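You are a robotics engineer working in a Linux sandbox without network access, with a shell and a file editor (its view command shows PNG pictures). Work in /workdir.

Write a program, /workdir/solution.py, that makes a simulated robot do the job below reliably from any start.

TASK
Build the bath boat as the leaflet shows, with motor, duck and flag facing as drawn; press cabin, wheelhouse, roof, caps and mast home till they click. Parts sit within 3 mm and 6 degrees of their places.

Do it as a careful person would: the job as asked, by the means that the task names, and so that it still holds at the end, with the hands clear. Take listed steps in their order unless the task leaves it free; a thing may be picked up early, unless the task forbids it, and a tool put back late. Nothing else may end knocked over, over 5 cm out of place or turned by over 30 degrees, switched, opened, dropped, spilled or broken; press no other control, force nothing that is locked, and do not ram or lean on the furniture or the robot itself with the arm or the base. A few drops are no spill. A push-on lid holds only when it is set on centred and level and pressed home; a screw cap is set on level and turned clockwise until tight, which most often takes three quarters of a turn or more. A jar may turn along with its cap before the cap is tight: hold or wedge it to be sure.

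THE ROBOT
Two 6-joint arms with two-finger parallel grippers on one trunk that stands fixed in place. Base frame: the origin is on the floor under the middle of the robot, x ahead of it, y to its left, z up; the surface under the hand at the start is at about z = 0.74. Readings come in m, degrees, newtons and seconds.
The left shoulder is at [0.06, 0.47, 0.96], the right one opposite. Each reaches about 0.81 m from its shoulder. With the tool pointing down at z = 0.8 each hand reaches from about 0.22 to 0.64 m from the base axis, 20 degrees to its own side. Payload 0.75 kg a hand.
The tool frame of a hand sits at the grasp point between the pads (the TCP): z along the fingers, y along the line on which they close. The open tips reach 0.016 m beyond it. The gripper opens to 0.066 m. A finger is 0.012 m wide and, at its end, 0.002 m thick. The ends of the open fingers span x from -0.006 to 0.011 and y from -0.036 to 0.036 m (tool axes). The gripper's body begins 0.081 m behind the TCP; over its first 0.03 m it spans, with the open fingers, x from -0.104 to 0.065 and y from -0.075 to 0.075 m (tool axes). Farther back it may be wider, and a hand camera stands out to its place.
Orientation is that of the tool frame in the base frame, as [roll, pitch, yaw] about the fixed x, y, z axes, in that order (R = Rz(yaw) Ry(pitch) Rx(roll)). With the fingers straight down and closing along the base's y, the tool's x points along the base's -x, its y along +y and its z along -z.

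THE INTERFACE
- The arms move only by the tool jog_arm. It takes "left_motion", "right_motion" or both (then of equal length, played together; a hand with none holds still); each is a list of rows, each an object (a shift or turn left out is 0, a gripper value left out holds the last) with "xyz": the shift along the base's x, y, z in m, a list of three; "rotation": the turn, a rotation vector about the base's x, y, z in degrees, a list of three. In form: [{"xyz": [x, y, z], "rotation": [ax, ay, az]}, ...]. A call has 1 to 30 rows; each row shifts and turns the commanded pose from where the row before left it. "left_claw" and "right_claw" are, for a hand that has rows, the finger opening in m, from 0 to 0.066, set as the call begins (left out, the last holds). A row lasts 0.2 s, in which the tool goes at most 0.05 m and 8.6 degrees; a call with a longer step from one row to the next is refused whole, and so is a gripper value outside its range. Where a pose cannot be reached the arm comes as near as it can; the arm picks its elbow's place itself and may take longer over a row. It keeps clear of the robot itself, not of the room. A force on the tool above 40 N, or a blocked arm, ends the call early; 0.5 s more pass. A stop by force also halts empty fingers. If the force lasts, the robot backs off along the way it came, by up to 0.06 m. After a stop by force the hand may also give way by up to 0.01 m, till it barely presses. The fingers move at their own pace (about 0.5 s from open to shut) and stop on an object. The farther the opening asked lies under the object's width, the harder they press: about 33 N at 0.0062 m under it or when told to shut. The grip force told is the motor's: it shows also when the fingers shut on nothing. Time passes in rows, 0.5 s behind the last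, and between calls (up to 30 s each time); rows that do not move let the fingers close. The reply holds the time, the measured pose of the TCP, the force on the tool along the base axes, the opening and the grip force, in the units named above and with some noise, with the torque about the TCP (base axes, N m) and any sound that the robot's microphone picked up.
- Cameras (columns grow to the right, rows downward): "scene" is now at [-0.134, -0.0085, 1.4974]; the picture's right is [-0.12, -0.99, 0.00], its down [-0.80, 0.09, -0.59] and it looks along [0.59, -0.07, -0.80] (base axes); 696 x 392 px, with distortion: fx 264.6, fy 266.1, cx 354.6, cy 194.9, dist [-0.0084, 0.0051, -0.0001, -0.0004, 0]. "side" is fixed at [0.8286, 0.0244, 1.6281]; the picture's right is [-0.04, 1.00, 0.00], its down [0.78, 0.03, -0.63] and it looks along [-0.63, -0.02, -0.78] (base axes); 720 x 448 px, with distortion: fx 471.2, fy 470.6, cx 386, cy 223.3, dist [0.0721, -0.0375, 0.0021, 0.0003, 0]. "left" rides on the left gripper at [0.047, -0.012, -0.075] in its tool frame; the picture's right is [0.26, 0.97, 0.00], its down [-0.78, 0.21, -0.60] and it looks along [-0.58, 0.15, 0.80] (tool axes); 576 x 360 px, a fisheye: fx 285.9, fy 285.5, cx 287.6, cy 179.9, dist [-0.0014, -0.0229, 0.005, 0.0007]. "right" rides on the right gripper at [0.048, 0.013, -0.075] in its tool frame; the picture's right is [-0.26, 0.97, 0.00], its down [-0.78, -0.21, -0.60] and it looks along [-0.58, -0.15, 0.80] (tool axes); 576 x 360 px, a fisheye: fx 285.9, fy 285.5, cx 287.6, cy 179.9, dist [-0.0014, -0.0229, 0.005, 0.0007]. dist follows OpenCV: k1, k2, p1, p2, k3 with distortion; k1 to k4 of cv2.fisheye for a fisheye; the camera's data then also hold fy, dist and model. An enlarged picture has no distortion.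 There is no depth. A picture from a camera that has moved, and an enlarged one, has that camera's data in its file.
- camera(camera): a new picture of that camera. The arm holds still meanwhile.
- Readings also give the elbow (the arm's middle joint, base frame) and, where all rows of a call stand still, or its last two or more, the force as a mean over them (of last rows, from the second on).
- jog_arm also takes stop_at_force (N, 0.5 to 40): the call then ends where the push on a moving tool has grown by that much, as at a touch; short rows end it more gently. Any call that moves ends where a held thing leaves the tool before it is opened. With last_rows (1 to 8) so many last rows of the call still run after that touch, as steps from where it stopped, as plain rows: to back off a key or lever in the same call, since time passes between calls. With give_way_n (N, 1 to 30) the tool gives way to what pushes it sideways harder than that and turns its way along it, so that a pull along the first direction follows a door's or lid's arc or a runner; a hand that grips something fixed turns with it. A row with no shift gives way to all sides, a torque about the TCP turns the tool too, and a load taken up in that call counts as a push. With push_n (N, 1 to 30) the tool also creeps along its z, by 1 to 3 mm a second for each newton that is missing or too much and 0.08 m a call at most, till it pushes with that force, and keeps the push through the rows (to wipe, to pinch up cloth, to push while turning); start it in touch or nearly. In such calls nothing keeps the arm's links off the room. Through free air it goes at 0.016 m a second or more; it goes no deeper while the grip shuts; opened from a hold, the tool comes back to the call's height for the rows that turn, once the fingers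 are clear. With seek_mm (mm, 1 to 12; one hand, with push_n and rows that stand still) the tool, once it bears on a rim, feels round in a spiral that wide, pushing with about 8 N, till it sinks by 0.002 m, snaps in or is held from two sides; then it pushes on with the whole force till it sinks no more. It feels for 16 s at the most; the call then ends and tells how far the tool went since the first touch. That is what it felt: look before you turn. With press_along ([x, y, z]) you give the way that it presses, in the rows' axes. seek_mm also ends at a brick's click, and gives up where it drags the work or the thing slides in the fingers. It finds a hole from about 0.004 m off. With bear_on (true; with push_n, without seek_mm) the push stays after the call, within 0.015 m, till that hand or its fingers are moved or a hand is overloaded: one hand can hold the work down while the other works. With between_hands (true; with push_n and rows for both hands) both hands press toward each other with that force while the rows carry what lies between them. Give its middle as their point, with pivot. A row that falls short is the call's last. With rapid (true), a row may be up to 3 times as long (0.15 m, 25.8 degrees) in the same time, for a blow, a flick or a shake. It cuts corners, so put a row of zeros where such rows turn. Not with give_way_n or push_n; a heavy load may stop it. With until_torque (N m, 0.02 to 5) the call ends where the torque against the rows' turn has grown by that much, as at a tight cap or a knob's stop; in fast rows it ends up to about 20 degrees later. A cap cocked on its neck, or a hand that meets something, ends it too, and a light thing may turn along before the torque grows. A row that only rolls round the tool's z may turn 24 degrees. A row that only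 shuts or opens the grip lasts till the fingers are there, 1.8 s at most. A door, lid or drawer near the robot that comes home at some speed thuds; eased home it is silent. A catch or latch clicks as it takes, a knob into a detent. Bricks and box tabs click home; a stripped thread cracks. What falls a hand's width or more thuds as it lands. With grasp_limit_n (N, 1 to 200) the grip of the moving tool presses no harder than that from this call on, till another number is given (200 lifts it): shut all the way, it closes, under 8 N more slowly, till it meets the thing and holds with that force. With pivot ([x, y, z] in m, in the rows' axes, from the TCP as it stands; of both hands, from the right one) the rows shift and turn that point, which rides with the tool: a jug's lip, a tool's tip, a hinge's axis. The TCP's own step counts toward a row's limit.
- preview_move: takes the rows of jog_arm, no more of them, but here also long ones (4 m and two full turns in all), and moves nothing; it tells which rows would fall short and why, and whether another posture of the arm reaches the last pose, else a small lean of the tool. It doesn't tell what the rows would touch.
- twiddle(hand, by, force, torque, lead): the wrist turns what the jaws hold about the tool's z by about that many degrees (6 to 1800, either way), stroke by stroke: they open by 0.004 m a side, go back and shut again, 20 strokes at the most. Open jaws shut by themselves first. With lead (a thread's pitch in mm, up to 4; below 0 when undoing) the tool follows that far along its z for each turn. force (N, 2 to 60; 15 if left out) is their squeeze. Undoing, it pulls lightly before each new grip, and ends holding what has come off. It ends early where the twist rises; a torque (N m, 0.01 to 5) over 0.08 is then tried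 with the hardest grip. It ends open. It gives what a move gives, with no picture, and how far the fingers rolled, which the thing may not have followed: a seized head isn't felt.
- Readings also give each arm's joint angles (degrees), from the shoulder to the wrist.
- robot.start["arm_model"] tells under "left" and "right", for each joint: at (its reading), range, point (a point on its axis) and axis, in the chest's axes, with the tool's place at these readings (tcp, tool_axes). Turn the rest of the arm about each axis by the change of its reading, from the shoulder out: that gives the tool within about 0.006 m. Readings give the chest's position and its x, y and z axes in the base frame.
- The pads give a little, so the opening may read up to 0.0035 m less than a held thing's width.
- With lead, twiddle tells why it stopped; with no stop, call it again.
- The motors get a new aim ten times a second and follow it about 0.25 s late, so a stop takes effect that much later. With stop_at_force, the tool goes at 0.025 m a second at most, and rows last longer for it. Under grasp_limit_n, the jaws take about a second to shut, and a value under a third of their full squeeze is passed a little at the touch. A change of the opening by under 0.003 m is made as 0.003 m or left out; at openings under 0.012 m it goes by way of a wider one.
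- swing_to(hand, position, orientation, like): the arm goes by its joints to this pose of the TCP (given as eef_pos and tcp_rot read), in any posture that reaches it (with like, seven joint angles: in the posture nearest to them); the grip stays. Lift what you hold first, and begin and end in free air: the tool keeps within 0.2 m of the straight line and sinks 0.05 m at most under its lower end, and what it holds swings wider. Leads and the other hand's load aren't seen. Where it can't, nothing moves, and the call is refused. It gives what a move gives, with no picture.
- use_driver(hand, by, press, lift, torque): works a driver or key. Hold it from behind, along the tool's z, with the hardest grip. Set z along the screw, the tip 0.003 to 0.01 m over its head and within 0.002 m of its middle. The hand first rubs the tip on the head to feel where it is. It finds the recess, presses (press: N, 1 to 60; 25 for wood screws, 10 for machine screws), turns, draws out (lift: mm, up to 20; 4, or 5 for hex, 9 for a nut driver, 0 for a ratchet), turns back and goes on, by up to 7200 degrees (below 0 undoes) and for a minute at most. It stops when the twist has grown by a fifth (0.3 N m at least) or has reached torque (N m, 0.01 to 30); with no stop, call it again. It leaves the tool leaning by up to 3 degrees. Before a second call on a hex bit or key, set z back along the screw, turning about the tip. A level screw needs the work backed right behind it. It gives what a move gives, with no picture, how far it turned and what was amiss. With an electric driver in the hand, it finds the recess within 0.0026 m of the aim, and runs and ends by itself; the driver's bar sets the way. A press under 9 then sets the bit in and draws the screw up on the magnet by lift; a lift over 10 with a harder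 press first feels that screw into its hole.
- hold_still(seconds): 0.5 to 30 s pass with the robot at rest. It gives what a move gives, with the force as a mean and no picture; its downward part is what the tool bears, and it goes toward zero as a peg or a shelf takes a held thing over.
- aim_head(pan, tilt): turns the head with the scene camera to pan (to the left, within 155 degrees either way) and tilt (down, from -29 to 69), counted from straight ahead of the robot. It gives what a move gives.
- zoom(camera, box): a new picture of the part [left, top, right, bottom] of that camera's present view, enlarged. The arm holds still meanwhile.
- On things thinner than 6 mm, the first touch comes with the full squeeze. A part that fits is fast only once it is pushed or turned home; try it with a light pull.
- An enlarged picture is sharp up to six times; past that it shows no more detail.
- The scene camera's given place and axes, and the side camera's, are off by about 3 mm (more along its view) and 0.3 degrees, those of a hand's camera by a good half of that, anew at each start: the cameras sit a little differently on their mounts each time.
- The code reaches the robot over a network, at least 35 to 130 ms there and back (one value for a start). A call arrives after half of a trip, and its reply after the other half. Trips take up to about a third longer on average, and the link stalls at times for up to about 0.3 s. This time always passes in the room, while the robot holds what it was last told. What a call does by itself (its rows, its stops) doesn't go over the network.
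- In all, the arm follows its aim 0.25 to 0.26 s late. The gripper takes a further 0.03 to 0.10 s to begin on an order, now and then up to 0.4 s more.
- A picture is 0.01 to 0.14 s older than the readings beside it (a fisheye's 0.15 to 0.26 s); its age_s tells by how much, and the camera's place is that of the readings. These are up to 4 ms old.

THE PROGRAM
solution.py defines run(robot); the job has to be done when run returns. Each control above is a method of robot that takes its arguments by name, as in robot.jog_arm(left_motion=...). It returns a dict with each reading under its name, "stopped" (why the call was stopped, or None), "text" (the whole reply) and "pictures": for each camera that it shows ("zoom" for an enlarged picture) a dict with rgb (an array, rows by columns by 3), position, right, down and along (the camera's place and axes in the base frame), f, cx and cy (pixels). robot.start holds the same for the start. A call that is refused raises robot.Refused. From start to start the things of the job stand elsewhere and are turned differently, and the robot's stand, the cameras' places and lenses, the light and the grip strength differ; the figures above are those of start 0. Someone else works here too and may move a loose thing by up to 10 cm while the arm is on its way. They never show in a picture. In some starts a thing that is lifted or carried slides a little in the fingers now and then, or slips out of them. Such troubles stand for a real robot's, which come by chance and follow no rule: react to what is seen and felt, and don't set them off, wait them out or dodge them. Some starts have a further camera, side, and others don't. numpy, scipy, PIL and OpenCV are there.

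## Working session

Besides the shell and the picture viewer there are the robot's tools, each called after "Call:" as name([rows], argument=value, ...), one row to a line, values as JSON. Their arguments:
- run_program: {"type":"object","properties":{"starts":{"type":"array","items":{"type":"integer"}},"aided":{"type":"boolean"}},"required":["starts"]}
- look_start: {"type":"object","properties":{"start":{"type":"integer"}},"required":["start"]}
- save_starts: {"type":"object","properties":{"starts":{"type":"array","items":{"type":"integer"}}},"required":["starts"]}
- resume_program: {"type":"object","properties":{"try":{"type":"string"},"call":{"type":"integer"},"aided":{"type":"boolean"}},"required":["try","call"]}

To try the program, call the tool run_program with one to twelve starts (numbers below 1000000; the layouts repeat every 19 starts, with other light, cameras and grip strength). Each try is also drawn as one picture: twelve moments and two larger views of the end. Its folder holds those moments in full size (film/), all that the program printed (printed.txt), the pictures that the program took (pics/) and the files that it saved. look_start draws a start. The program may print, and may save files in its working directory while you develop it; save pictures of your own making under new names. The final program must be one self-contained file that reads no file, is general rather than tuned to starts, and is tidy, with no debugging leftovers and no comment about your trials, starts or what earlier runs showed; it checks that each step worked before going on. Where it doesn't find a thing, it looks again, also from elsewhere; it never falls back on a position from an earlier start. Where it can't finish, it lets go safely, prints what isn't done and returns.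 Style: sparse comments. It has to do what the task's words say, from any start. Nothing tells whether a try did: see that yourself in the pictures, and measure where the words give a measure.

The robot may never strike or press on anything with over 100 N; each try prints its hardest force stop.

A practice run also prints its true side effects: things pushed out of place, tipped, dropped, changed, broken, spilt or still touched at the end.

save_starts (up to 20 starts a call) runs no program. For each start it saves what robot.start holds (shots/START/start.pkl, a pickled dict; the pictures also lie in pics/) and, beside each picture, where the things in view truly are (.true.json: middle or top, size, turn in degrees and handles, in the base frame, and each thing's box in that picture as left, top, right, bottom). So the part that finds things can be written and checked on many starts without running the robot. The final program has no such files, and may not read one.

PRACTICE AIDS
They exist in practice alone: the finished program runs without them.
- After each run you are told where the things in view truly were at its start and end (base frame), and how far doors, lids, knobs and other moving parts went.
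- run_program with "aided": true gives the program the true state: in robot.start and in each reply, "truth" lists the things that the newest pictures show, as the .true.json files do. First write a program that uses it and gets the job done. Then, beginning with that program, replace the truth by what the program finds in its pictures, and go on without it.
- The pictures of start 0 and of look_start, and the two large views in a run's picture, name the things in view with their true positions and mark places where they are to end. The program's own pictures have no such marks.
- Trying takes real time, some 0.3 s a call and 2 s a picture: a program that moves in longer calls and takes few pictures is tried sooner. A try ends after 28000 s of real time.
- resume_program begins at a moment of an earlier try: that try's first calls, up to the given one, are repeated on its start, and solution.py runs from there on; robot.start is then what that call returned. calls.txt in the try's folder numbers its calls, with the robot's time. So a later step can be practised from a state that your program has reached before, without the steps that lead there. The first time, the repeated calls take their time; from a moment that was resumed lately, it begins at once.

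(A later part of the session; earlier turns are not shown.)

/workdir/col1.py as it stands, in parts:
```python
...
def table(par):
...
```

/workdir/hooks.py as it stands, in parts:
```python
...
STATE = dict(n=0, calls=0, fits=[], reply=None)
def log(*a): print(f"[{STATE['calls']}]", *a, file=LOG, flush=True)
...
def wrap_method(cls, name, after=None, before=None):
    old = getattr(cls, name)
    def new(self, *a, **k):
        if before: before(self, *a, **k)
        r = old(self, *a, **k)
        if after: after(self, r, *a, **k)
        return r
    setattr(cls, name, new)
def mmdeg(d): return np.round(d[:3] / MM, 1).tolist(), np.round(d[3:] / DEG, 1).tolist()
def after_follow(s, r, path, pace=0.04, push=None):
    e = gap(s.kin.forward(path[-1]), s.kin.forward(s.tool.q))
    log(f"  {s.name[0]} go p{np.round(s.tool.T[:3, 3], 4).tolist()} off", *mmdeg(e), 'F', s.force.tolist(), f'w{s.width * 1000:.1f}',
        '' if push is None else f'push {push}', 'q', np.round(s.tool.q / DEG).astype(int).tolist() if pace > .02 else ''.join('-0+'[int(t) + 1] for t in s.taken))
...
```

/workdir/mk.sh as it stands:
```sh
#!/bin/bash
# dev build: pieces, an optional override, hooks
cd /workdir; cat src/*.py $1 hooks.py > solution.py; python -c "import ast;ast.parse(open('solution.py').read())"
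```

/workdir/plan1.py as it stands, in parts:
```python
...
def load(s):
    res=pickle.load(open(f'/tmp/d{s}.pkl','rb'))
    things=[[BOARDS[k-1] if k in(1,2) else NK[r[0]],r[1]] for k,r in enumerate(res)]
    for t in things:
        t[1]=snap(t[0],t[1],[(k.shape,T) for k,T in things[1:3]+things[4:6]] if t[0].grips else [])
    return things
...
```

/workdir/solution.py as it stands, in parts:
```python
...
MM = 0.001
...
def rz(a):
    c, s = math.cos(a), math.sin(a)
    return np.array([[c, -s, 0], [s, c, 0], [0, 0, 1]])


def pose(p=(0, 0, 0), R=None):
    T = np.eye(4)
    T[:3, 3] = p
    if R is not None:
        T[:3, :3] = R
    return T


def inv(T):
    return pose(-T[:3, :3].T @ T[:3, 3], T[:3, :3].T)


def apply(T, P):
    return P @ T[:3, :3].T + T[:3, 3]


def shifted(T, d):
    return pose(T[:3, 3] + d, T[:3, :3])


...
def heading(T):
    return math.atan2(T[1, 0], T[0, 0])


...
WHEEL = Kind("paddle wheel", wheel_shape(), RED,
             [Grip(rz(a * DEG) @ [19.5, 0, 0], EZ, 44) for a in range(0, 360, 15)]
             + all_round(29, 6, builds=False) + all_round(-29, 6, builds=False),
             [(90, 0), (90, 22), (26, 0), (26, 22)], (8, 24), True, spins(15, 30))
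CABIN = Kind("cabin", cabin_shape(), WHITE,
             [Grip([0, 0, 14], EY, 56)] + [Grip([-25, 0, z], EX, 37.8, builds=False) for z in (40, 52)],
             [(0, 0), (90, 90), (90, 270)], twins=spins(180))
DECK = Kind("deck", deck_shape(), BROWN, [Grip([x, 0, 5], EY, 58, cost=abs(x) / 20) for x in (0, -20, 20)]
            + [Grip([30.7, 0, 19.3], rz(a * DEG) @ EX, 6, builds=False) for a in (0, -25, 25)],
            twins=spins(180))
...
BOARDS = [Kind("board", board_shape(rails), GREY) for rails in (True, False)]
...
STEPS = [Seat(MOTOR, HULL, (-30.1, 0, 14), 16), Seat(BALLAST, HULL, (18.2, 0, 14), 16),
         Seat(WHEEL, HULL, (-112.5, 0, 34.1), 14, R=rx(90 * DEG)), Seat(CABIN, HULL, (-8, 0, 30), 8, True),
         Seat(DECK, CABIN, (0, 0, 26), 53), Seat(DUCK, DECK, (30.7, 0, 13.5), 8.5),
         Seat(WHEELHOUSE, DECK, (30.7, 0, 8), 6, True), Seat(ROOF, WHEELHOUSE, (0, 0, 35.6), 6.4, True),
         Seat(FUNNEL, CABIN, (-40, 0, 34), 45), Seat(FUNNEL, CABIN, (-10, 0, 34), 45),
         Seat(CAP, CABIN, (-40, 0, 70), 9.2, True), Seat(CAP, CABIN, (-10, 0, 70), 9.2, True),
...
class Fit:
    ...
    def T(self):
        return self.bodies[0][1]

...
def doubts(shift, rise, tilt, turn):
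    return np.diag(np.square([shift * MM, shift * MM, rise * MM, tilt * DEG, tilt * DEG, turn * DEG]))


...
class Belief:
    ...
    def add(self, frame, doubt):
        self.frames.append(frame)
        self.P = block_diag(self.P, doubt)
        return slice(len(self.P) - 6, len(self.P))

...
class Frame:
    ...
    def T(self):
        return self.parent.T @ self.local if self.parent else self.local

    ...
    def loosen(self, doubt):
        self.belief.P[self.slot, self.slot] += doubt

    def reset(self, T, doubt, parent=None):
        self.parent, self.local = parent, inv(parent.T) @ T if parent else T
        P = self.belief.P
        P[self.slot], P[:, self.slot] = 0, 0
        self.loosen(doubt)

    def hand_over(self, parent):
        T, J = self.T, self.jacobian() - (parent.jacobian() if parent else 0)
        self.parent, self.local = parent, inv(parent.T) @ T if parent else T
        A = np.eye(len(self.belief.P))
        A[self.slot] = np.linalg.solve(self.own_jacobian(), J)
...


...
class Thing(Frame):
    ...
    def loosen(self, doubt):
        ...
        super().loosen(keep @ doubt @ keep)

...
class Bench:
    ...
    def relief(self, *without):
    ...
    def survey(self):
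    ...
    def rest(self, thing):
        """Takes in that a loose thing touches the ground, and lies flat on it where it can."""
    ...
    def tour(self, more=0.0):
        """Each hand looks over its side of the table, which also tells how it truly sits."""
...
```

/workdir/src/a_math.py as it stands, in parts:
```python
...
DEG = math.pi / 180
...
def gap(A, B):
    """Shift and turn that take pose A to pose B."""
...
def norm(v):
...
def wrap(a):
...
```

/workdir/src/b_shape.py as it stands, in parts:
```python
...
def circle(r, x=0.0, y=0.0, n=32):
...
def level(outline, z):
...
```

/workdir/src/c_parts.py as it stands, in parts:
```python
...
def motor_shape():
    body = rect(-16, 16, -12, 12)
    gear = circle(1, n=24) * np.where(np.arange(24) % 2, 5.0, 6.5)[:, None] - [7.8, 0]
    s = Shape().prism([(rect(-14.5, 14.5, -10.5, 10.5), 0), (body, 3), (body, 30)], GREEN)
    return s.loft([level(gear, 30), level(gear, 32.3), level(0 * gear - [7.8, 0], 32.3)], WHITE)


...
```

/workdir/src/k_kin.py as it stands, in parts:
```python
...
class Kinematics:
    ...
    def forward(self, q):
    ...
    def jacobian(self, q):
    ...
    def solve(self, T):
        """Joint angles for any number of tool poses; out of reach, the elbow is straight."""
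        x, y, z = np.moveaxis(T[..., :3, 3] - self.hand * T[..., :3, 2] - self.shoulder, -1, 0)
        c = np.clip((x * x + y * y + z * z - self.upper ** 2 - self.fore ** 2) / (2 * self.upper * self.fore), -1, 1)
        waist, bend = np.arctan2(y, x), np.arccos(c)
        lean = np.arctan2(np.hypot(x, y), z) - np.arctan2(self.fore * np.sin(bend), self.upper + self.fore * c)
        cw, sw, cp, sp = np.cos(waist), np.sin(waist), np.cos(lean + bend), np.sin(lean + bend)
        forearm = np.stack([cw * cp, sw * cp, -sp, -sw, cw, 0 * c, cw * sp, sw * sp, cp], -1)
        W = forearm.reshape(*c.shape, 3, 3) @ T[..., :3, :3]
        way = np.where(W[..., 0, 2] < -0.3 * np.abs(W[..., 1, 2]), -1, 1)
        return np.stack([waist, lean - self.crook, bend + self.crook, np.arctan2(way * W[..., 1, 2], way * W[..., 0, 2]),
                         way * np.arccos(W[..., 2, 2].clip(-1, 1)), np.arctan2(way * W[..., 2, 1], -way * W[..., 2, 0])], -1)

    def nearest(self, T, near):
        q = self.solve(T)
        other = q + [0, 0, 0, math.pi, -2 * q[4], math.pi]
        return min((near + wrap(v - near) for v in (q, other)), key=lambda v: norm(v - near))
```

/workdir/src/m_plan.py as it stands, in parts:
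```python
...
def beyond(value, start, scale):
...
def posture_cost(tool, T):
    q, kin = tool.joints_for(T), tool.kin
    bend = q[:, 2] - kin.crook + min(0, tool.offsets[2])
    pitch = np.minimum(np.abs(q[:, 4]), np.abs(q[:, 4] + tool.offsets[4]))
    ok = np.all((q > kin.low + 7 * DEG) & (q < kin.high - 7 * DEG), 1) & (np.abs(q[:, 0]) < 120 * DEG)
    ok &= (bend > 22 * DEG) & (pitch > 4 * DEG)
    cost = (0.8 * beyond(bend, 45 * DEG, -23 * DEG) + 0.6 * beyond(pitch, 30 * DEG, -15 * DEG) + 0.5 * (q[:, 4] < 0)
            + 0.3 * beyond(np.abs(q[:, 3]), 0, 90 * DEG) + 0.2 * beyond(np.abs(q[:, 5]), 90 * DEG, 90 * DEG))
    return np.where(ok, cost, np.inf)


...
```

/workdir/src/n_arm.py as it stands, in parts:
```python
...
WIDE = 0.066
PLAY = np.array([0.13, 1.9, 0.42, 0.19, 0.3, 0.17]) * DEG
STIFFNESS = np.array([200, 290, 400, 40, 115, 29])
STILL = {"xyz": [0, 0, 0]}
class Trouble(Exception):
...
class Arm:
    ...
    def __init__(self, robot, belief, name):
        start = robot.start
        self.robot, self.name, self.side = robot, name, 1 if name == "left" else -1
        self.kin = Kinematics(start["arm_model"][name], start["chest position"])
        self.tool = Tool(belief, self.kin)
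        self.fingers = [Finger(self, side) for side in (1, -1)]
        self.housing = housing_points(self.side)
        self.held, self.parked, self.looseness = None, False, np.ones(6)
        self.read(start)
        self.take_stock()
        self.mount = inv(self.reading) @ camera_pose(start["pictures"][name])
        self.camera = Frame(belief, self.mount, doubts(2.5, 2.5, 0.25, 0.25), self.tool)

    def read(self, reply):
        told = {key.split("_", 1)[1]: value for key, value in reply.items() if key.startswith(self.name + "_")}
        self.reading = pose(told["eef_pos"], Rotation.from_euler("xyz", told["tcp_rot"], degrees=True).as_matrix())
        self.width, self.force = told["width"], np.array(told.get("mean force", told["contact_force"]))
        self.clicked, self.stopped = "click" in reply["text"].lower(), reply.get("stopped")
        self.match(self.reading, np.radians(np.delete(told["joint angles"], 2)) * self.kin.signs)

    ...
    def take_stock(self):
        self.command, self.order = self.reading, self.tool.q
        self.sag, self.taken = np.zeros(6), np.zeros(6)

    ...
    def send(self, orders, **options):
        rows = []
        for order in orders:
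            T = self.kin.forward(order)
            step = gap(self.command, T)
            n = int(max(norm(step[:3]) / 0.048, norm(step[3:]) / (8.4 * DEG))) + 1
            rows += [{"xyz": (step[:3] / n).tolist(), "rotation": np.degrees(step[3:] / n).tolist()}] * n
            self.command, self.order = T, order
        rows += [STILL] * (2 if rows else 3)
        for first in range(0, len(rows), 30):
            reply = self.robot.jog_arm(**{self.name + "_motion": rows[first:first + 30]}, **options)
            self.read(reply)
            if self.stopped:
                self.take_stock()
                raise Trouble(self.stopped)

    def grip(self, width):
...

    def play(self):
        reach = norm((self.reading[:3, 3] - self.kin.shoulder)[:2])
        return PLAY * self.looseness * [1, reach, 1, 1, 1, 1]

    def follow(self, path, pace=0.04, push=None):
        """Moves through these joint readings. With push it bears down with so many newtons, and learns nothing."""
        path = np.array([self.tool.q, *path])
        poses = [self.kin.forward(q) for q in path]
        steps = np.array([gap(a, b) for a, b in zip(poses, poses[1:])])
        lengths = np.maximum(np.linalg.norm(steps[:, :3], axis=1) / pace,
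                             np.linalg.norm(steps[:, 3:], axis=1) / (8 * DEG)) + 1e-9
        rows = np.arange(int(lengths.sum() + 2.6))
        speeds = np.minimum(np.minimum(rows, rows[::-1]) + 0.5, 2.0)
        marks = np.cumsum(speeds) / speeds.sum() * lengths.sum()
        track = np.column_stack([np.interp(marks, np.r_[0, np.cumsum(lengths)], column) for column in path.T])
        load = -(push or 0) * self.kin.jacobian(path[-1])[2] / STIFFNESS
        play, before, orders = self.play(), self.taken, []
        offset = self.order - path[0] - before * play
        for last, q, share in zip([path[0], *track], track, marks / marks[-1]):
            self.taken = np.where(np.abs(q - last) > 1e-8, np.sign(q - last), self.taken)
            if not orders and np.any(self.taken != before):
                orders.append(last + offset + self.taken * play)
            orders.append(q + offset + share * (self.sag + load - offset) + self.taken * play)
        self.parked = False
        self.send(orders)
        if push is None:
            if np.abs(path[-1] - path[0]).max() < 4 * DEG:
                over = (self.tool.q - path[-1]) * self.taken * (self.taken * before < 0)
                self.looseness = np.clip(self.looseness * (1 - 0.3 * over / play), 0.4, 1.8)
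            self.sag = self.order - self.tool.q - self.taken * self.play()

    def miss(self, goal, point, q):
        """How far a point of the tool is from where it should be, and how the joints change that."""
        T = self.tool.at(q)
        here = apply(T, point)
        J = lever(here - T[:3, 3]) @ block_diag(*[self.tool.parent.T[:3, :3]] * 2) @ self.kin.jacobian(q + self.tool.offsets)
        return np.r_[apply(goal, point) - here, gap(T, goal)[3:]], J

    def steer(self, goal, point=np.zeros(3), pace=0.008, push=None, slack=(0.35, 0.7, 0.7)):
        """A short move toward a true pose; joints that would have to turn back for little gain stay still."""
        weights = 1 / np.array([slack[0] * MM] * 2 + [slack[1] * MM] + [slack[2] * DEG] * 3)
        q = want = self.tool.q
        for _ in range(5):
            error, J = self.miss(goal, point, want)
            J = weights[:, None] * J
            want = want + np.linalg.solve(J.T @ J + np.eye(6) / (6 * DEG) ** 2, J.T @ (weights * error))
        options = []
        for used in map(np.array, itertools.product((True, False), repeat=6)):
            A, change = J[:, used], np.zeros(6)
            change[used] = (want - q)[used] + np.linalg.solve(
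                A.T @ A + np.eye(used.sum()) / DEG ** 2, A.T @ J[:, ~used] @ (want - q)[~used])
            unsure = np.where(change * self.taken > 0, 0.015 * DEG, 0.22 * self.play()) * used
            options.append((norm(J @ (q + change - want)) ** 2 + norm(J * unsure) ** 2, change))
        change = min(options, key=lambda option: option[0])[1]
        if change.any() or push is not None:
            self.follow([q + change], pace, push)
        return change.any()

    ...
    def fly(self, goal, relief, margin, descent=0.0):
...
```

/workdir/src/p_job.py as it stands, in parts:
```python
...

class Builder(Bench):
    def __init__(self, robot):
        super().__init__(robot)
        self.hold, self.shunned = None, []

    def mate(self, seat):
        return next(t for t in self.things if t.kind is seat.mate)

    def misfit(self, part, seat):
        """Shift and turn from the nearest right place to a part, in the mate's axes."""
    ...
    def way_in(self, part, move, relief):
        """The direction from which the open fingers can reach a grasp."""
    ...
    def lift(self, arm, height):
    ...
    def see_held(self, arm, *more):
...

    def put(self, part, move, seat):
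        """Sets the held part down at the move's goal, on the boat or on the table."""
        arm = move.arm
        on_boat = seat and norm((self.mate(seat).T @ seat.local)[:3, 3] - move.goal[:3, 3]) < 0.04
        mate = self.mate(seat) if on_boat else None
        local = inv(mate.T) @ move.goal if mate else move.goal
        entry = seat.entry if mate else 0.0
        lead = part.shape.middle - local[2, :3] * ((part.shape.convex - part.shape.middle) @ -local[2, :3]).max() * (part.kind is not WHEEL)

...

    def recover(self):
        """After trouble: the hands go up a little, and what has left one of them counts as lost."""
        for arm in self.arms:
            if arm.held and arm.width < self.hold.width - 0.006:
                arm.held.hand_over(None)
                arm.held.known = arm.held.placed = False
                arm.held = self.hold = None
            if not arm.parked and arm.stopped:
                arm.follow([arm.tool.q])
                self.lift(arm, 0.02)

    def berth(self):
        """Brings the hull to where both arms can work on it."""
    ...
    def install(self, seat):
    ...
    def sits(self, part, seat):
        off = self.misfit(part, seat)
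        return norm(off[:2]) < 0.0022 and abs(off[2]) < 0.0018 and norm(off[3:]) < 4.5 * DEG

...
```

```bash
cd /workdir; cat hooks.py; cat src/a_math.py
```

```text
# ---- dev hooks
import pickle, time, traceback, os
from PIL import Image
np.set_printoptions(precision=2, suppress=True, linewidth=220)
LOG = open("log.txt", "w")
STATE = dict(n=0, calls=0, fits=[], reply=None)
def log(*a): print(f"[{STATE['calls']}]", *a, file=LOG, flush=True)
class Proxy:
    def __init__(s, robot): s._r = robot; s.start = robot.start; s.Refused = robot.Refused
    def __getattr__(s, name):
        f = getattr(s._r, name)
        def call(**k):
            STATE['calls'] += 1
            r = f(**k); STATE['reply'] = r
            if name == 'jog_arm':
                known = ('time_s', 'left_', 'right_', 'chest', 'head pan', 'left joints', 'right joints')
                extra = [l for l in r['text'].split('\n') if not l.startswith(known)]
                if extra or r['stopped']: log('   TEXT', r['stopped'], extra)
            return r
        return call
def wrap_method(cls, name, after=None, before=None):
    old = getattr(cls, name)
    def new(self, *a, **k):
        if before: before(self, *a, **k)
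        r = old(self, *a, **k)
        if after: after(self, r, *a, **k)
        return r
    setattr(cls, name, new)
def mmdeg(d): return np.round(d[:3] / MM, 1).tolist(), np.round(d[3:] / DEG, 1).tolist()
def after_follow(s, r, path, pace=0.04, push=None):
    e = gap(s.kin.forward(path[-1]), s.kin.forward(s.tool.q))
    log(f"  {s.name[0]} go p{np.round(s.tool.T[:3, 3], 4).tolist()} off", *mmdeg(e), 'F', s.force.tolist(), f'w{s.width * 1000:.1f}',
        '' if push is None else f'push {push}', 'q', np.round(s.tool.q / DEG).astype(int).tolist() if pace > .02 else ''.join('-0+'[int(t) + 1] for t in s.taken))
wrap_method(Arm, 'follow', after_follow)
wrap_method(Arm, 'grip', lambda s, r, w: log(f"  {s.name[0]} grip {w * 1000:.1f} -> {s.width * 1000:.1f} F", s.force.tolist(), STATE['reply'][s.name + '_finger_force']))
def after_track(s, fit, view, camera, group, hiding):
    if fit is None: return
    name = getattr(group[0], 'name', 'fingers')
    STATE['fits'].append((name, fit, view.project(fit.outline.P)[0] if False else fit.outline.locate(fit.drawing.view)[1] * view.f / fit.drawing.view.f, group))
    log(f"    fit {name:12} {'ok ' if fit.taken else 'BAD'} e{fit.edges:.2f} p{fit.paint:.1f} n{fit.length} m{fit.change @ fit.prior @ fit.change:.0f}", *mmdeg(fit.change))
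wrap_method(Bench, 'track', after_track)
def before_look(s, arm, *focus):
    STATE['fits'] = []; STATE['n'] += 1; log(f"  LOOK {STATE['n']} {arm.name[0]}", [t.name for t in focus])
    STATE['t0'] = time.process_time()
TRUE = {'hull': 'toy boat hull', 'motor': 'clockwork motor', 'ballast': 'ballast weight', 'paddle wheel': 'paddle wheel', 'cabin': 'boat cabin', 'deck': 'upper deck', 'duck': 'duck captain', 'wheelhouse': 'wheelhouse', 'roof': 'wheelhouse roof', 'funnel': 'boat funnel', 'cap': 'funnel cap', 'life ring': 'toy life ring', 'mast': 'flag mast'}
def after_look(s, seen, arm, *focus):
    view = s.view; view.T = arm.camera.T
    im = np.ascontiguousarray(view.rgb).copy()
    im = cv2.resize(im, None, fx=1.5, fy=1.5, interpolation=cv2.INTER_CUBIC)
    taken = {id(g[0]): f.taken for _, f, _, g in STATE['fits']}
    items = [t for t in s.things if t.known and t is not s.arms[arm is s.arms[0]].held] + arm.fingers
    for t in items:
        if visible_share(view, [t.body], []) == 0: continue
        o = Drawing(view, [t.body] + in_line(view, t.body, [u.body for u in items if u is not t]), 1, 200).outline(120)
        col = {True: (0, 255, 0), False: (255, 0, 0), None: (0, 255, 255)}[taken.get(id(t))]
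        for p in (view.project(o.P)[0] + .5) * 1.5 - .5:
            cv2.circle(im, (int(p[0] * 16), int(p[1] * 16)), 10, col, -1, cv2.LINE_AA, 4)
    cv2.putText(im, f"{STATE['n']} {arm.name} call {STATE['calls']}", (3, 16), 0, 0.6, (255, 255, 0), 2)
    Image.fromarray(im).save(f"look{STATE['n']:03d}.jpg", quality=88)
    pickle.dump(dict(T=view.T, f=view.f, centre=view.centre, arm=arm.name, width=arm.width, tool=arm.tool.T, q=arm.tool.q, call=STATE['calls'],
                     jpg=cv2.imencode('.png', view.rgb)[1], truth=STATE['reply'].get('truth'), held=arm.held and s.things.index(arm.held),
                     things=[(t.name, t.T, t.known, t.built) for t in s.things]), open(f"look{STATE['n']:03d}.pkl", 'wb'))
    tr = STATE['reply'].get('truth') or []
    for t in set(focus) & set(seen):
        c = [u for u in tr if u['name'] == TRUE[t.name]]
        H = t.relative_to(arm.tool); sd = np.sqrt(np.diag(H @ s.belief.P @ H.T))
        u = min(c, key=lambda u: norm(u['centre'] - t.middle)) if c else None
        log(f"    = {t.name} at", np.round(t.middle, 4).tolist(), f"yaw {heading(t.T) / DEG:.1f} tilt {angle(t.T[:3, 2], EZ) / DEG:.1f} sd", *mmdeg(sd),
            *(['true', u['centre'], u['yaw'], u['tilt']] if u else []))
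    if s.caution: log('    offsets', arm.tool.offsets / DEG, 'cam', *mmdeg(gap(arm.mount, arm.camera.local)), f"cpu {time.process_time() - STATE['t0']:.1f}")
wrap_method(Bench, 'look', after_look, before_look)
wrap_method(Bench, 'search', lambda s, r, view, t, *a: log('  search', t.name, t.known, np.round(t.middle, 3).tolist(), f"tilt {angle(t.T[:3, 2], EZ) / DEG:.0f}"))
wrap_method(Bench, 'find_again', lambda s, r, view, arm, t: log('    find_again', t.name, r))
def after_overview(s, view): Image.fromarray(view.rgb).save(f"over{STATE['calls']:04d}.jpg", quality=85)
wrap_method(Bench, 'overview', after_overview)
_trouble = Trouble.__init__
def trouble_init(s, *a): log('TROUBLE', *a); _trouble(s, *a)
Trouble.__init__ = trouble_init
def after_plan(s, m, part, seat):
    log(f"PLAN {part.name} {m.arm.name} final {m.final} cost {m.cost:.1f} lean {angle((part.T @ m.grasp)[:3, 2], -EZ) / DEG:.0f}->{angle((m.goal @ m.grasp)[:3, 2], -EZ) / DEG:.0f} w{m.width * 1000:.0f} goal", np.round(m.goal[:3, 3], 3).tolist(), 'hold' * bool(s.hold), f't {STATE["reply"]["time_s"] if "time_s" in STATE["reply"] else 0}')
if 'Builder' in globals():
    wrap_method(Builder, 'next_move', after_plan)
    wrap_method(Builder, 'pick', None, lambda s, p, m: log('PICK', p.name))
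    wrap_method(Builder, 'put', lambda s, r, *a: log('PUT done, clicked', r), lambda s, p, m, seat: log('PUT', p.name))
    wrap_method(Builder, 'sits', lambda s, r, p, seat: log('SITS', p.name, r, *mmdeg(s.misfit(p, seat))))
    wrap_method(Builder, 'install', lambda s, r, seat: STATE.setdefault('done', []).append(seat.kind.name))
    def before_bear(s, arm, aim, height, *a): log(f'  bear down from {height() * 1000:.1f}'); STATE['height'] = height
    def after_bear(s, r, arm, aim, height, *a): log(f'  bear down end {height() * 1000:.1f} clicked {r}'); STATE['height'] = None
    wrap_method(Builder, 'bear_down', after_bear, before_bear)
    def after_steer(s, r, goal, point=np.zeros(3), *a, **k):
        if r: log('      miss', *mmdeg(s.miss(goal, point, s.tool.q)[0]), f"h {STATE['height']() * 1000:.1f}" if STATE.get('height') else '')
    wrap_method(Arm, 'steer', after_steer)
    def after_held(s, r, arm, *more): log('    in hand', *mmdeg(gap(inv(s.hold.grasp), arm.held.local)))
    wrap_method(Builder, 'see_held', after_held)
for extra in globals().get('MORE_HOOKS', []): extra()
_run = run
def run(robot):
    t0 = time.time()
    try: _run(Proxy(robot))
    except Exception: log(traceback.format_exc()); print(traceback.format_exc()[-700:])
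    print(f"done {len(STATE.get('done', []))} calls {STATE['calls']} looks {STATE['n']} real {time.time() - t0:.0f}s cpu {time.process_time():.0f}s")
import copy
import functools
import itertools
import math

import cv2
import numpy as np
from scipy.linalg import block_diag
from scipy.ndimage import gaussian_filter
from scipy.spatial import ConvexHull, Delaunay, cKDTree
from scipy.spatial.transform import Rotation

MM = 0.001
DEG = math.pi / 180
EX, EY, EZ = np.eye(3)


def unit(v):
    v = np.asarray(v, float)
    return v / np.maximum(np.linalg.norm(v, axis=-1, keepdims=True), 1e-12)


def rot(v):
    return cv2.Rodrigues(np.asarray(v, float).reshape(3, 1).copy())[0]


def rotvec(R):
    return Rotation.from_matrix(R).as_rotvec()


def rx(a):
    c, s = math.cos(a), math.sin(a)
    return np.array([[1, 0, 0], [0, c, -s], [0, s, c]])


def ry(a):
    c, s = math.cos(a), math.sin(a)
    return np.array([[c, 0, s], [0, 1, 0], [-s, 0, c]])


def rz(a):
    c, s = math.cos(a), math.sin(a)
    return np.array([[c, -s, 0], [s, c, 0], [0, 0, 1]])


def pose(p=(0, 0, 0), R=None):
    T = np.eye(4)
    T[:3, 3] = p
    if R is not None:
        T[:3, :3] = R
    return T


def inv(T):
    return pose(-T[:3, :3].T @ T[:3, 3], T[:3, :3].T)


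def apply(T, P):
    return P @ T[:3, :3].T + T[:3, 3]


def shifted(T, d):
    return pose(T[:3, 3] + d, T[:3, :3])


def gap(A, B):
    """Shift and turn that take pose A to pose B."""
    return np.r_[B[:3, 3] - A[:3, 3], rotvec(B[:3, :3] @ A[:3, :3].T)]


def moved(T, d):
    return pose(T[:3, 3] + d[:3], rot(d[3:]) @ T[:3, :3])


def norm(v):
    return float(np.linalg.norm(v))


def angle(a, b):
    return math.acos(float(np.clip(unit(a) @ unit(b), -1, 1)))


def wrap(a):
    return (a + math.pi) % (2 * math.pi) - math.pi


def heading(T):
    return math.atan2(T[1, 0], T[0, 0])


def align(a, b):
    """Smallest rotation that takes direction a to direction b."""
    axis = np.cross(unit(a), unit(b))
    if norm(axis) < 1e-9:
        axis = np.cross(a, EX if abs(unit(a)[0]) < 0.9 else EY)
    return rot(unit(axis) * angle(a, b))


def skew(v):
    return np.array([[0, -v[2], v[1]], [v[2], 0, -v[0]], [-v[1], v[0], 0]])
```

```bash
cd /workdir; python - <<'EOF'
import re
def sub(path, old, new):
    s=open(path).read(); assert s.count(old)==1,(path,old,s.count(old)); open(path,'w').write(s.replace(old,new))
# motor gear
sub('src/c_parts.py','''    gear = circle(1, n=24) * np.where(np.arange(24) % 2, 5.0, 6.5)[:, None] - [7.8, 0]''','''    gear = circle(1, n=24) * np.where(np.arange(24) % 2, 7.1, 5.8)[:, None] - [7, 0]''')
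sub('src/c_parts.py','level(0 * gear - [7.8, 0], 32.3)','level(0 * gear - [7, 0], 32.3)')
# kinematics
sub('src/k_kin.py','''        way = np.where(W[..., 0, 2] < -0.3 * np.abs(W[..., 1, 2]), -1, 1)
        return np.stack([waist, lean - self.crook, bend + self.crook, np.arctan2(way * W[..., 1, 2], way * W[..., 0, 2]),
                         way * np.arccos(W[..., 2, 2].clip(-1, 1)), np.arctan2(way * W[..., 2, 1], -way * W[..., 2, 0])], -1)

    def nearest(self, T, near):
        q = self.solve(T)
        other = q + [0, 0, 0, math.pi, -2 * q[4], math.pi]
        return min((near + wrap(v - near) for v in (q, other)), key=lambda v: norm(v - near))
''','''        return np.stack([waist, lean - self.crook, bend + self.crook, np.arctan2(W[..., 1, 2], W[..., 0, 2]),
                         np.arccos(W[..., 2, 2].clip(-1, 1)), np.arctan2(W[..., 2, 1], -W[..., 2, 0])], -1)

    def nearest(self, T, near):
        return near + wrap(self.solve(T) - near)
''')
sub('src/m_plan.py','''    pitch = np.minimum(np.abs(q[:, 4]), np.abs(q[:, 4] + tool.offsets[4]))
    ok = np.all((q > kin.low + 7 * DEG) & (q < kin.high - 7 * DEG), 1) & (np.abs(q[:, 0]) < 120 * DEG)
    ok &= (bend > 22 * DEG) & (pitch > 4 * DEG)
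    cost = (0.8 * beyond(bend, 45 * DEG, -23 * DEG) + 0.6 * beyond(pitch, 30 * DEG, -15 * DEG) + 0.5 * (q[:, 4] < 0)
''','''    pitch = q[:, 4] + min(0, tool.offsets[4])
    ok = np.all((q > kin.low + 7 * DEG) & (q < kin.high - 7 * DEG), 1) & (np.abs(q[:, 0]) < 120 * DEG)
    ok &= (bend > 22 * DEG) & (pitch > 15 * DEG) & (np.abs(q[:, 3]) < 150 * DEG)
    cost = (0.8 * beyond(bend, 45 * DEG, -23 * DEG) + 0.6 * beyond(pitch, 35 * DEG, -15 * DEG)
''')
p='src/n_arm.py'
sub(p,'PLAY = np.array([0.13, 1.9, 0.42, 0.19, 0.3, 0.17]) * DEG\n','PLAY = np.array([0.12, 0.55, 0.58, 0.16, 0.26, 0.15]) * DEG\n')
sub(p,'self.held, self.parked, self.looseness = None, False, np.ones(6)','self.held, self.parked, self.clicked, self.looseness = None, False, False, np.ones(6)')
sub(p,'''        self.width, self.force = told["width"], np.array(told.get("mean force", told["contact_force"]))
        self.clicked, self.stopped = "click" in reply["text"].lower(), reply.get("stopped")
''','''        self.width, self.wrench = told["width"], np.r_[told.get("mean force", told["contact_force"]), told["wrist_torque"]]
        self.clicked |= "click" in reply["text"].lower()
        self.stopped = reply.get("stopped") or ("out of reach" if "out of reach" in reply["text"] else None)
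''')
sub(p,'''            reply = self.robot.jog_arm(**{self.name + "_motion": rows[first:first + 30]}, **options)
            self.read(reply)
            if self.stopped:
''','''            try:
                self.read(self.robot.jog_arm(**{self.name + "_motion": rows[first:first + 30]}, **options))
            except self.robot.Refused as refusal:
                self.stopped = str(refusal)
            if self.stopped:
''')
s=open(p).read()
a=s.index('    def play(self):'); b=s.index('    def miss(self')
s=s[:a]+'''    def play(self):
        reach = norm((self.reading[:3, 3] - self.kin.shoulder)[:2])
        return (PLAY + [0, 1.25 * DEG * reach, 0, 0, 0, 0]) * self.looseness

    @property
    def taken(self):
        """How much of each joint's play is taken up, from -1 to 1."""
        return np.clip((self.order - self.tool.q - self.sag) / self.play(), -1, 1)

    def follow(self, path, pace=0.04, touching=False):
        """Moves through these joint readings, and learns from where it ends unless it may be touching something."""
        path = np.array([self.tool.q, *path])
        poses = [self.kin.forward(q) for q in path]
        steps = np.array([gap(a, b) for a, b in zip(poses, poses[1:])])
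        lengths = np.maximum(np.linalg.norm(steps[:, :3], axis=1) / pace,
                             np.linalg.norm(steps[:, 3:], axis=1) / (8 * DEG)) + 1e-9
        rows = np.arange(int(lengths.sum() + 2.6))
        speeds = np.minimum(np.minimum(rows, rows[::-1]) + 0.5, 2.0)
        marks = np.cumsum(speeds) / speeds.sum() * lengths.sum()
        track = np.column_stack([np.interp(marks, np.r_[0, np.cumsum(lengths)], column) for column in path.T])
        travel = np.ptp(path, axis=0)
        play, before, orders = self.play(), self.taken, []
        taken = before * (travel > 0)
        for last, q in zip([path[0], *track], track):
            taken = np.where(np.abs(q - last) > 1e-8, np.sign(q - last), taken)
            if not orders:
                orders.append(last + self.sag + taken * play)
            orders.append(q + self.sag + taken * play)
        self.parked = False
        self.send(orders)
        if not touching:
            over = self.tool.q - path[-1]
            if travel.max() < 4 * DEG:
                self.looseness = np.clip(self.looseness * (1 - 0.15 * over * taken * (taken * before < 0) / play), 0.4, 1.8)
            trust = np.where(travel > 0, 0.6 if travel.max() < 4 * DEG else 1.0, np.abs(over) > 0.15 * DEG)
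            self.sag = self.sag + trust * (self.order - self.tool.q - self.sag - np.where(travel > 0, taken, -np.sign(over)) * self.play())

    def press(self, force):
        """Shifts the command so that the motors bear straight down with so many newtons, and with nothing else."""
        change = self.kin.jacobian(self.tool.q).T @ (self.wrench - [0, 0, force, 0, 0, 0]) / STIFFNESS
        self.send([self.order + share * change for share in (0.4, 0.75, 1)])

    def shake(self, point, radius):
        """Circles a point of the tool with the waist and the wrist, while shoulder and elbow keep pushing."""
        light = np.array([0.7, 0, 0, 1, 1, 0])
        J = self.miss(self.tool.T, point, self.tool.q)[1][:3] * light
        ways = light[:, None] * np.linalg.pinv(J, 0.15)[:, :2]
        turns = np.arange(17) * math.pi / 4
        swings = radius * (np.minimum(np.minimum(turns, turns[::-1]) / 2, 1) * [np.cos(turns), np.sin(turns)]).T @ ways.T
        centre = np.where(light > 0, self.tool.q + self.sag, self.order)
        self.send([*(centre + swings[1:] + np.sign(np.diff(swings, axis=0)) * self.play()), centre])

'''+s[b:]
open(p,'w').write(s)
sub(p,'self.sag, self.taken = np.zeros(6), np.zeros(6)','self.sag = np.zeros(6)')
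sub(p,'pace=0.008, push=None, slack','pace=0.008, touching=False, slack')
sub(p,'''        options = []
        for used in''','''        options, play, taken = [], self.play(), self.taken
        for used in''')
sub(p,'''            unsure = np.where(change * self.taken > 0, 0.015 * DEG, 0.22 * self.play()) * used
''','''            unsure = (0.015 * DEG + 0.07 * play * np.abs(np.sign(change) - taken)) * used
''')
sub(p,'''        if change.any() or push is not None:
            self.follow([q + change], pace, push)
''','''        if change.any():
            self.follow([q + change], pace, touching)
''')
EOF
grep -n "def circle" -A4 src/b_shape.py; cat runs/010_start0/log.txt | grep -n -E "push" | head -20
```

```text
15:def circle(r, x=0.0, y=0.0, n=32):
16-    a = np.arange(n) * 2 * math.pi / n
17-    r = r * (1 + (math.pi / n) ** 2 / 3)
18-    return np.c_[x + r * np.cos(a), y + r * np.sin(a)]
19-
174:[85]   r go p[0.2831, -0.011, 0.7726] off [0.3, 0.4, 1.5] [0.1, -0.2, -0.0] F [-1.89, -6.03, 6.74] w19.1 push 0 q -+-++-
266:[123]   l go p[0.2876, 0.0106, 0.8054] off [1.1, -0.0, 3.1] [-0.3, -0.0, 0.2] F [0.2, 0.11, 8.91] w22.9 push 0 q ++---+
269:[124]   l go p[0.2879, 0.0096, 0.8054] off [1.3, -1.1, 4.9] [-0.4, -0.4, 0.1] F [-2.07, 5.26, 8.21] w22.9 push 0 q ++---+
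271:[125]   l go p[0.2883, 0.0088, 0.8055] off [1.6, -2.0, 4.9] [-0.7, -0.3, 0.2] F [1.52, -3.39, 12.02] w22.9 push 4 q ++--++
273:[126]   l go p[0.288, 0.0085, 0.8054] off [1.6, -2.1, 4.8] [-0.7, -0.6, -0.2] F [0.48, 0.65, 13.17] w22.9 push 8 q -+-++-
275:[127]   l go p[0.2881, 0.008, 0.8053] off [0.1, -0.5, -0.1] [-0.1, -0.1, -0.2] F [1.14, -1.34, 7.25] w22.9 push 0 q [-64, 46, 68, 3, 70, 25]
328:[146]   l go p[0.2875, 0.0099, 0.8039] off [1.5, -1.6, 1.8] [-0.4, -0.2, -0.0] F [1.52, -4.98, 2.67] w22.9 push 0 q ++++-+
330:[147]   l go p[0.2868, 0.0105, 0.7988] off [0.8, -1.2, 2.1] [-0.2, 0.0, -0.0] F [-2.25, 4.18, 3.09] w22.9 push 0 q +++--+
332:[148]   l go p[0.2868, 0.0092, 0.7944] off [0.7, -2.5, 3.2] [-0.6, -0.0, -0.1] F [0.65, -1.36, 2.58] w22.9 push 0 q +++--+
335:[149]   l go p[0.2878, 0.01, 0.7931] off [1.6, -1.8, 3.6] [-0.8, -0.2, -0.2] F [0.91, -3.54, 3.41] w22.9 push 0 q ++++--
337:[150]   l go p[0.2875, 0.01, 0.7921] off [1.5, -1.7, 3.9] [-0.6, 0.0, 0.0] F [1.84, -2.95, 2.87] w22.9 push 0 q -+++--
339:[151]   l go p[0.2868, 0.0106, 0.7895] off [0.8, -1.1, 2.4] [-0.5, 0.1, 0.0] F [-1.76, 4.81, 3.12] w22.9 push 0 q -+++--
341:[152]   l go p[0.2869, 0.0104, 0.7892] off [1.0, -1.3, 2.3] [-0.4, 0.0, 0.0] F [-0.79, 2.07, 3.95] w22.9 push 0 q -+++--
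446:[192]   l go p[0.2841, -0.0355, 0.8026] off [1.4, -0.9, 1.3] [-0.2, -0.3, 0.1] F [5.64, -11.56, -0.96] w20.8 push 0 q +-++-+
449:[193]   l go p[0.2837, -0.0358, 0.8022] off [1.0, -1.4, 3.0] [-0.1, -0.3, 0.1] F [3.44, -7.35, -0.69] w20.8 push 0 q +-+--+
451:[194]   l go p[0.2826, -0.0347, 0.7972] off [-0.0, -0.3, -1.7] [-0.3, -0.1, 0.1] F [4.4, -10.82, -0.64] w20.8 push 4 q +-+--+
453:[195]   l go p[0.2824, -0.0337, 0.7941] off [0.0, 0.3, -0.1] [0.0, 0.0, 0.2] F [3.43, -5.45, -0.5] w20.8 push 4 q +-+--+
455:[196]   l go p[0.284, -0.0375, 0.7893] off [0.3, -0.8, 0.1] [-0.2, -0.2, 0.1] F [-7.6, 17.66, 13.26] w20.8 push 4 q ++--++
457:[197]   l go p[0.2851, -0.0399, 0.7894] off [1.5, -3.1, 4.7] [-0.4, -0.3, 0.1] F [-5.82, 12.56, 18.55] w20.8 push 4 q ++---+
459:[198]   l go p[0.2856, -0.041, 0.7894] off [2.0, -4.0, 4.8] [-0.6, -0.4, 0.2] F [-4.27, 10.92, 21.2] w20.8 push 8 q ++--++
```

```bash
cd /workdir; python - <<'EOF'
def sub(path, old, new):
    s=open(path).read(); assert s.count(old)==1,(path,old,s.count(old)); open(path,'w').write(s.replace(old,new))
sub('src/n_arm.py','''            self.sag = self.sag + trust * (self.order - self.tool.q - self.sag - np.where(travel > 0, taken, -np.sign(over)) * self.play())
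''','''            taken = np.where(travel > 0, taken, np.sign(over))
            self.sag = self.sag + trust * (self.order - self.tool.q - self.sag - taken * self.play())
''')
p='src/p_job.py'
s=open(p).read()
s=s.replace('''class Builder(Bench):
''','''PECKS = [np.zeros(3)] * 2 + [r * MM * rz(a * DEG)[:, 0] for r, turn in ((0.9, 0), (1.7, 45)) for a in np.add((0, 180, 90, 270), turn)]


class Placing:
    """A held part on its way to a pose, which rides with the mate if there is one."""

    def __init__(self, part, goal, mate):
        self.part, self.mate = part, mate
        self.local = inv(mate.T) @ goal if mate else goal
        shape, up = part.shape, self.local[2, :3]
        self.lead = shape.middle + up * ((shape.convex - shape.middle) @ up).min() * (part.kind is not WHEEL)
        self.aside = np.zeros(3)

    @property
    def goal(self):
        return self.mate.T @ self.local if self.mate else self.local

    @property
    def height(self):
        return (apply(self.part.T, self.lead) - apply(self.goal, self.lead))[2]

    @property
    def point(self):
        return apply(self.part.local, self.lead)

    def aim(self, height):
        goal = shifted(self.goal, self.aside + self.goal[:3, :3] @ self.local[2, :3] * height)
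        return goal @ inv(self.part.local), self.point


class Builder(Bench):
''')
a=s.index('    def put(self'); b=s.index('    def recover(self')
s=s[:a]+'''    def watch(self, placing, move):
        """Looks at the held part and at where it is going."""
        part, mate = placing.part, placing.mate
        self.see_held(move.arm, *([self.hull, mate] if mate else []))
        if mate and not self.hull.known:
            raise Trouble("the boat has moved")
        slid = gap(move.grasp, inv(part.local))
        if norm(apply(part.local @ move.grasp, move.pinch) - move.pinch) > 0.003 or norm(slid[3:]) > 10 * DEG:
            raise Trouble(f"the {part.name} has slid in the fingers")
        if norm(placing.goal[:3, 3] - move.goal[:3, 3]) > 0.012:
            raise Trouble("the boat has shifted")

    def put(self, part, move, seat):
        """Sets the held part down at the move's goal, on the boat or on the table. Tells whether it clicked."""
        arm = move.arm
        on_boat = seat and norm((self.mate(seat).T @ seat.local)[:3, 3] - move.goal[:3, 3]) < 0.04
        placing = Placing(part, move.goal, self.mate(seat) if on_boat else None)
        entry = seat.entry if on_boat else 0.0
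        self.fly(arm, placing.aim(entry + 0.028)[0], 0.012)
        self.watch(placing, move)
        for above in (0.012, 0.004) if on_boat else (0.01,):
            arm.steer(*placing.aim(entry + above + 0.003))
            arm.reach(*placing.aim(entry + above), tries=2)
            self.watch(placing, move)
        arm.clicked = False
        if on_boat:
            self.engage(placing, move, entry)
        else:
            arm.reach(*placing.aim(0.003), tries=2)
        self.lower(placing, arm)
        if on_boat and (placing.height > 0.0018 or (seat.clicks and move.final)):
            self.push_home(placing, arm, seat.clicks and move.final)
        if placing.height > 0.003 and not arm.clicked:
            self.shunned.append(move)
            self.lift(arm, entry + 0.015)
            self.hull.loosen(doubts(2, 0, 0, 1))
            raise Trouble(f"the {part.name} does not go in")
        self.release(placing, move)
        return arm.clicked

    def engage(self, placing, move, entry):
        """Dips the part into its seat; where it lands on the rim, it shakes it, then tries again a little aside."""
        arm = move.arm
        for placing.aside in PECKS:
            arm.reach(*placing.aim(entry + 0.002), tries=3)
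            arm.steer(*placing.aim(entry - 0.004), 0.0025, True)
            for radius in (0.0015, 0.003):
                if placing.height > entry - 0.0025 and not arm.clicked:
                    arm.steer(*placing.aim(entry - 0.005), 0.0025, True)
                if placing.height > entry - 0.0025 and not arm.clicked:
                    arm.shake(placing.point, radius)
            if placing.height < entry - 0.0025 or arm.clicked:
                return
            arm.steer(*placing.aim(entry + 0.005), 0.004)
            self.hull.loosen(doubts(0.7, 0, 0, 0.4))
            self.watch(placing, move)
        self.shunned.append(move)
        self.lift(arm, 0.015)
        raise Trouble(f"the {placing.part.name} does not find its seat")

    def lower(self, placing, arm):
        stalls = 0
        while placing.height > 0.0008 and not arm.clicked and stalls < (3 if placing.height > 0.002 and placing.mate else 1):
            before = placing.height
            arm.steer(*placing.aim(before - 0.012 if before > 0.016 else 0.003 * (before > 0.006)), 0.004, True, (0.5, 0.4, 1))
            if before - placing.height < 0.001:
                stalls += 1
                if placing.height > 0.002 and placing.mate:
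                    arm.shake(placing.point, 0.002)

    def push_home(self, placing, arm, clicks):
        """Pushes harder step by step until the part has clicked or, if it has no click, is down."""
        for force in (10, 16, 22, 27, 31, 34, 36, 36, 36) if clicks else (8, 12, 16, 20, 24):
            if arm.clicked or (placing.height < 0.001 and not clicks):
                break
            arm.press(force)
        arm.press(2)

    def release(self, placing, move):
        arm, part, mate = move.arm, placing.part, placing.mate
        arm.grip(move.opening)
        arm.held = self.hold = None
        if mate:
            self.hull.loosen(doubts(1, 0, 0, 0.5))
            self.seat(part, placing.goal)
        else:
            part.hand_over(None)
            part.loosen(doubts(1.5, 1, 5, 3))
            self.rest(part)
        move.grasp = inv(part.T) @ arm.tool.T
        way = self.way_in(part, move, self.relief(part))
        start = arm.tool.T
        arm.steer(shifted(start, way * 0.008), move.pinch, 0.004, slack=(0.5, 1.5, 1.5))
        arm.steer(shifted(start, way * 0.03), move.pinch, slack=(0.5, 1.5, 1.5))
        clear = self.over(arm, arm.tool.T, self.relief(), WIDE, 0.0)
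        if clear[2, 3] > arm.tool.T[2, 3] + 0.006:
            arm.steer(clear, pace=0.015, slack=(1, 1.5, 1.5))
        arm.grip(WIDE)

    def seat(self, part, goal):
        """Takes in that a part stands in its seat, where a round one keeps its turn."""
        spin = heading(inv(goal) @ part.T) * part.kind.rolls
        part.reset(goal @ pose(R=rz(spin)), doubts(0.5, 0.5, 1, 2.5), self.hull)

'''+s[b:]
s=s.replace('''return norm(off[:2]) < 0.0022 and abs(off[2]) < 0.0018 and norm(off[3:]) < 4.5 * DEG''','''return norm(off[:2]) < 0.0025 and abs(off[2]) < 0.0025 and norm(off[3:]) < 4.5 * DEG''')
open(p,'w').write(s)

# hooks
p='hooks.py'
s=open(p).read()
s=s.replace("def after_follow(s, r, path, pace=0.04, push=None):","def after_follow(s, r, path, pace=0.04, touching=False):")
s=s.replace("'F', s.force.tolist(), f'w{s.width * 1000:.1f}',","'F', np.round(s.wrench[:3]).astype(int).tolist(), f'w{s.width * 1000:.1f}',")
s=s.replace("'' if push is None else f'push {push}', 'q',","'T' * touching, 'q',").replace("'-0+'[int(t) + 1]","'-0+'[int(round(t)) + 1]")
s=s.replace('F", s.force.tolist(), STATE','F", np.round(s.wrench[:3]).astype(int).tolist(), STATE')
a=s.index("    def before_bear"); b=s.index("    def after_held")
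s=s[:a]+'''    wrap_method(Placing, '__init__', lambda s, r, *a: STATE.update(placing=s))
    wrap_method(Builder, 'release', None, lambda s, pl, m: (log(f'  RELEASE at {pl.height * 1000:.1f}'), STATE.update(placing=None)))
    def hh(s): return f"h {STATE['placing'].height * 1000:.1f}" if STATE.get('placing') and s.held else ''
    def lateral(s): return np.round(s.miss(*STATE['placing'].aim(0), s.tool.q)[0][:2] / MM, 1).tolist()
    def after_steer(s, r, goal, point=np.zeros(3), *a, **k):
        if r: log('      miss', *mmdeg(s.miss(goal, point, s.tool.q)[0]), hh(s))
    wrap_method(Arm, 'steer', after_steer)
    wrap_method(Arm, 'press', lambda s, r, f: log(f'  press {f}', np.round(s.wrench, 1).tolist(), hh(s), lateral(s), f'w{s.width * 1000:.1f}', 'CLICK' * s.clicked))
    wrap_method(Arm, 'shake', lambda s, r, p, f: log(f'  shake {f}', np.round(s.wrench[:3]).tolist(), hh(s), lateral(s), 'CLICK' * s.clicked))
    wrap_method(Builder, 'engage', lambda s, r, pl, m, e: log('  ENGAGED aside', pl.aside / MM), lambda s, pl, m, e: log(f'  ENGAGE entry {e * 1000:.1f}'))
    # checkpoints
    import io
    def singletons():
        d = {}
        for n, v in globals().items():
            if isinstance(v, (Kind, Shape, type)) : d[n] = v
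            if isinstance(v, Kind): d[n + '.shape'] = v.shape
        for i, v in enumerate(BOARDS): d[f'B{i}'] = v; d[f'B{i}.shape'] = v.shape
        return d
    def save_state(s, name):
        ids = {id(v): n for n, v in singletons().items()}; ids[id(s.robot)] = 'robot'
        class P(pickle.Pickler):
            def persistent_id(self, o): return ids.get(id(o))
        view, s.view = getattr(s, 'view', None), None
        with open(name, 'wb') as f: P(f).dump((s, STATE['calls'], STATE['n'], STATE.get('step')))
        s.view = view
    def load_state(name, robot):
        d = singletons(); d['robot'] = robot
        class U(pickle.Unpickler):
            def persistent_load(self, n): return d[n]
        s, STATE['calls'], STATE['n'], STATE['step'] = U(open(name, 'rb')).load()
        return s
    def before_install(s, seat):
        STATE['step'] = STEPS.index(seat); log(f"STEP {STATE['step']} {seat.kind.name} call {STATE['calls']}")
        try: save_state(s, f"ck{STATE['step']:02d}.pkl")
        except Exception as e: log('no checkpoint', repr(e))
    wrap_method(Builder, 'install', None, before_install)
'''+s[b:]
open(p,'w').write(s)
EOF
cat > exp/all.py <<'EOF'
def build(self):
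    self.survey(); self.tour(); self.caution = 0; self.berth()
    for seat in STEPS:
        try: self.install(seat)
        except Trouble as t:
            print("FAILED", t)
            if self.hold or seat.kind in (CABIN, DECK): raise
Builder.build=build
EOF
./mk.sh exp/all.py; python -m pyflakes solution.py 2>/dev/null | head; grep -n "def doubts" -A4 src/*.py; grep -n "\.force\b\|push=" src/*.py
```

```text
src/f_find.py:10:def doubts(shift, rise, tilt, turn):
src/f_find.py-11-    return np.diag(np.square([shift * MM, shift * MM, rise * MM, tilt * DEG, tilt * DEG, turn * DEG]))
src/f_find.py-12-
src/f_find.py-13-
src/f_find.py-14-def region(x0, x1, y0, y1):
```

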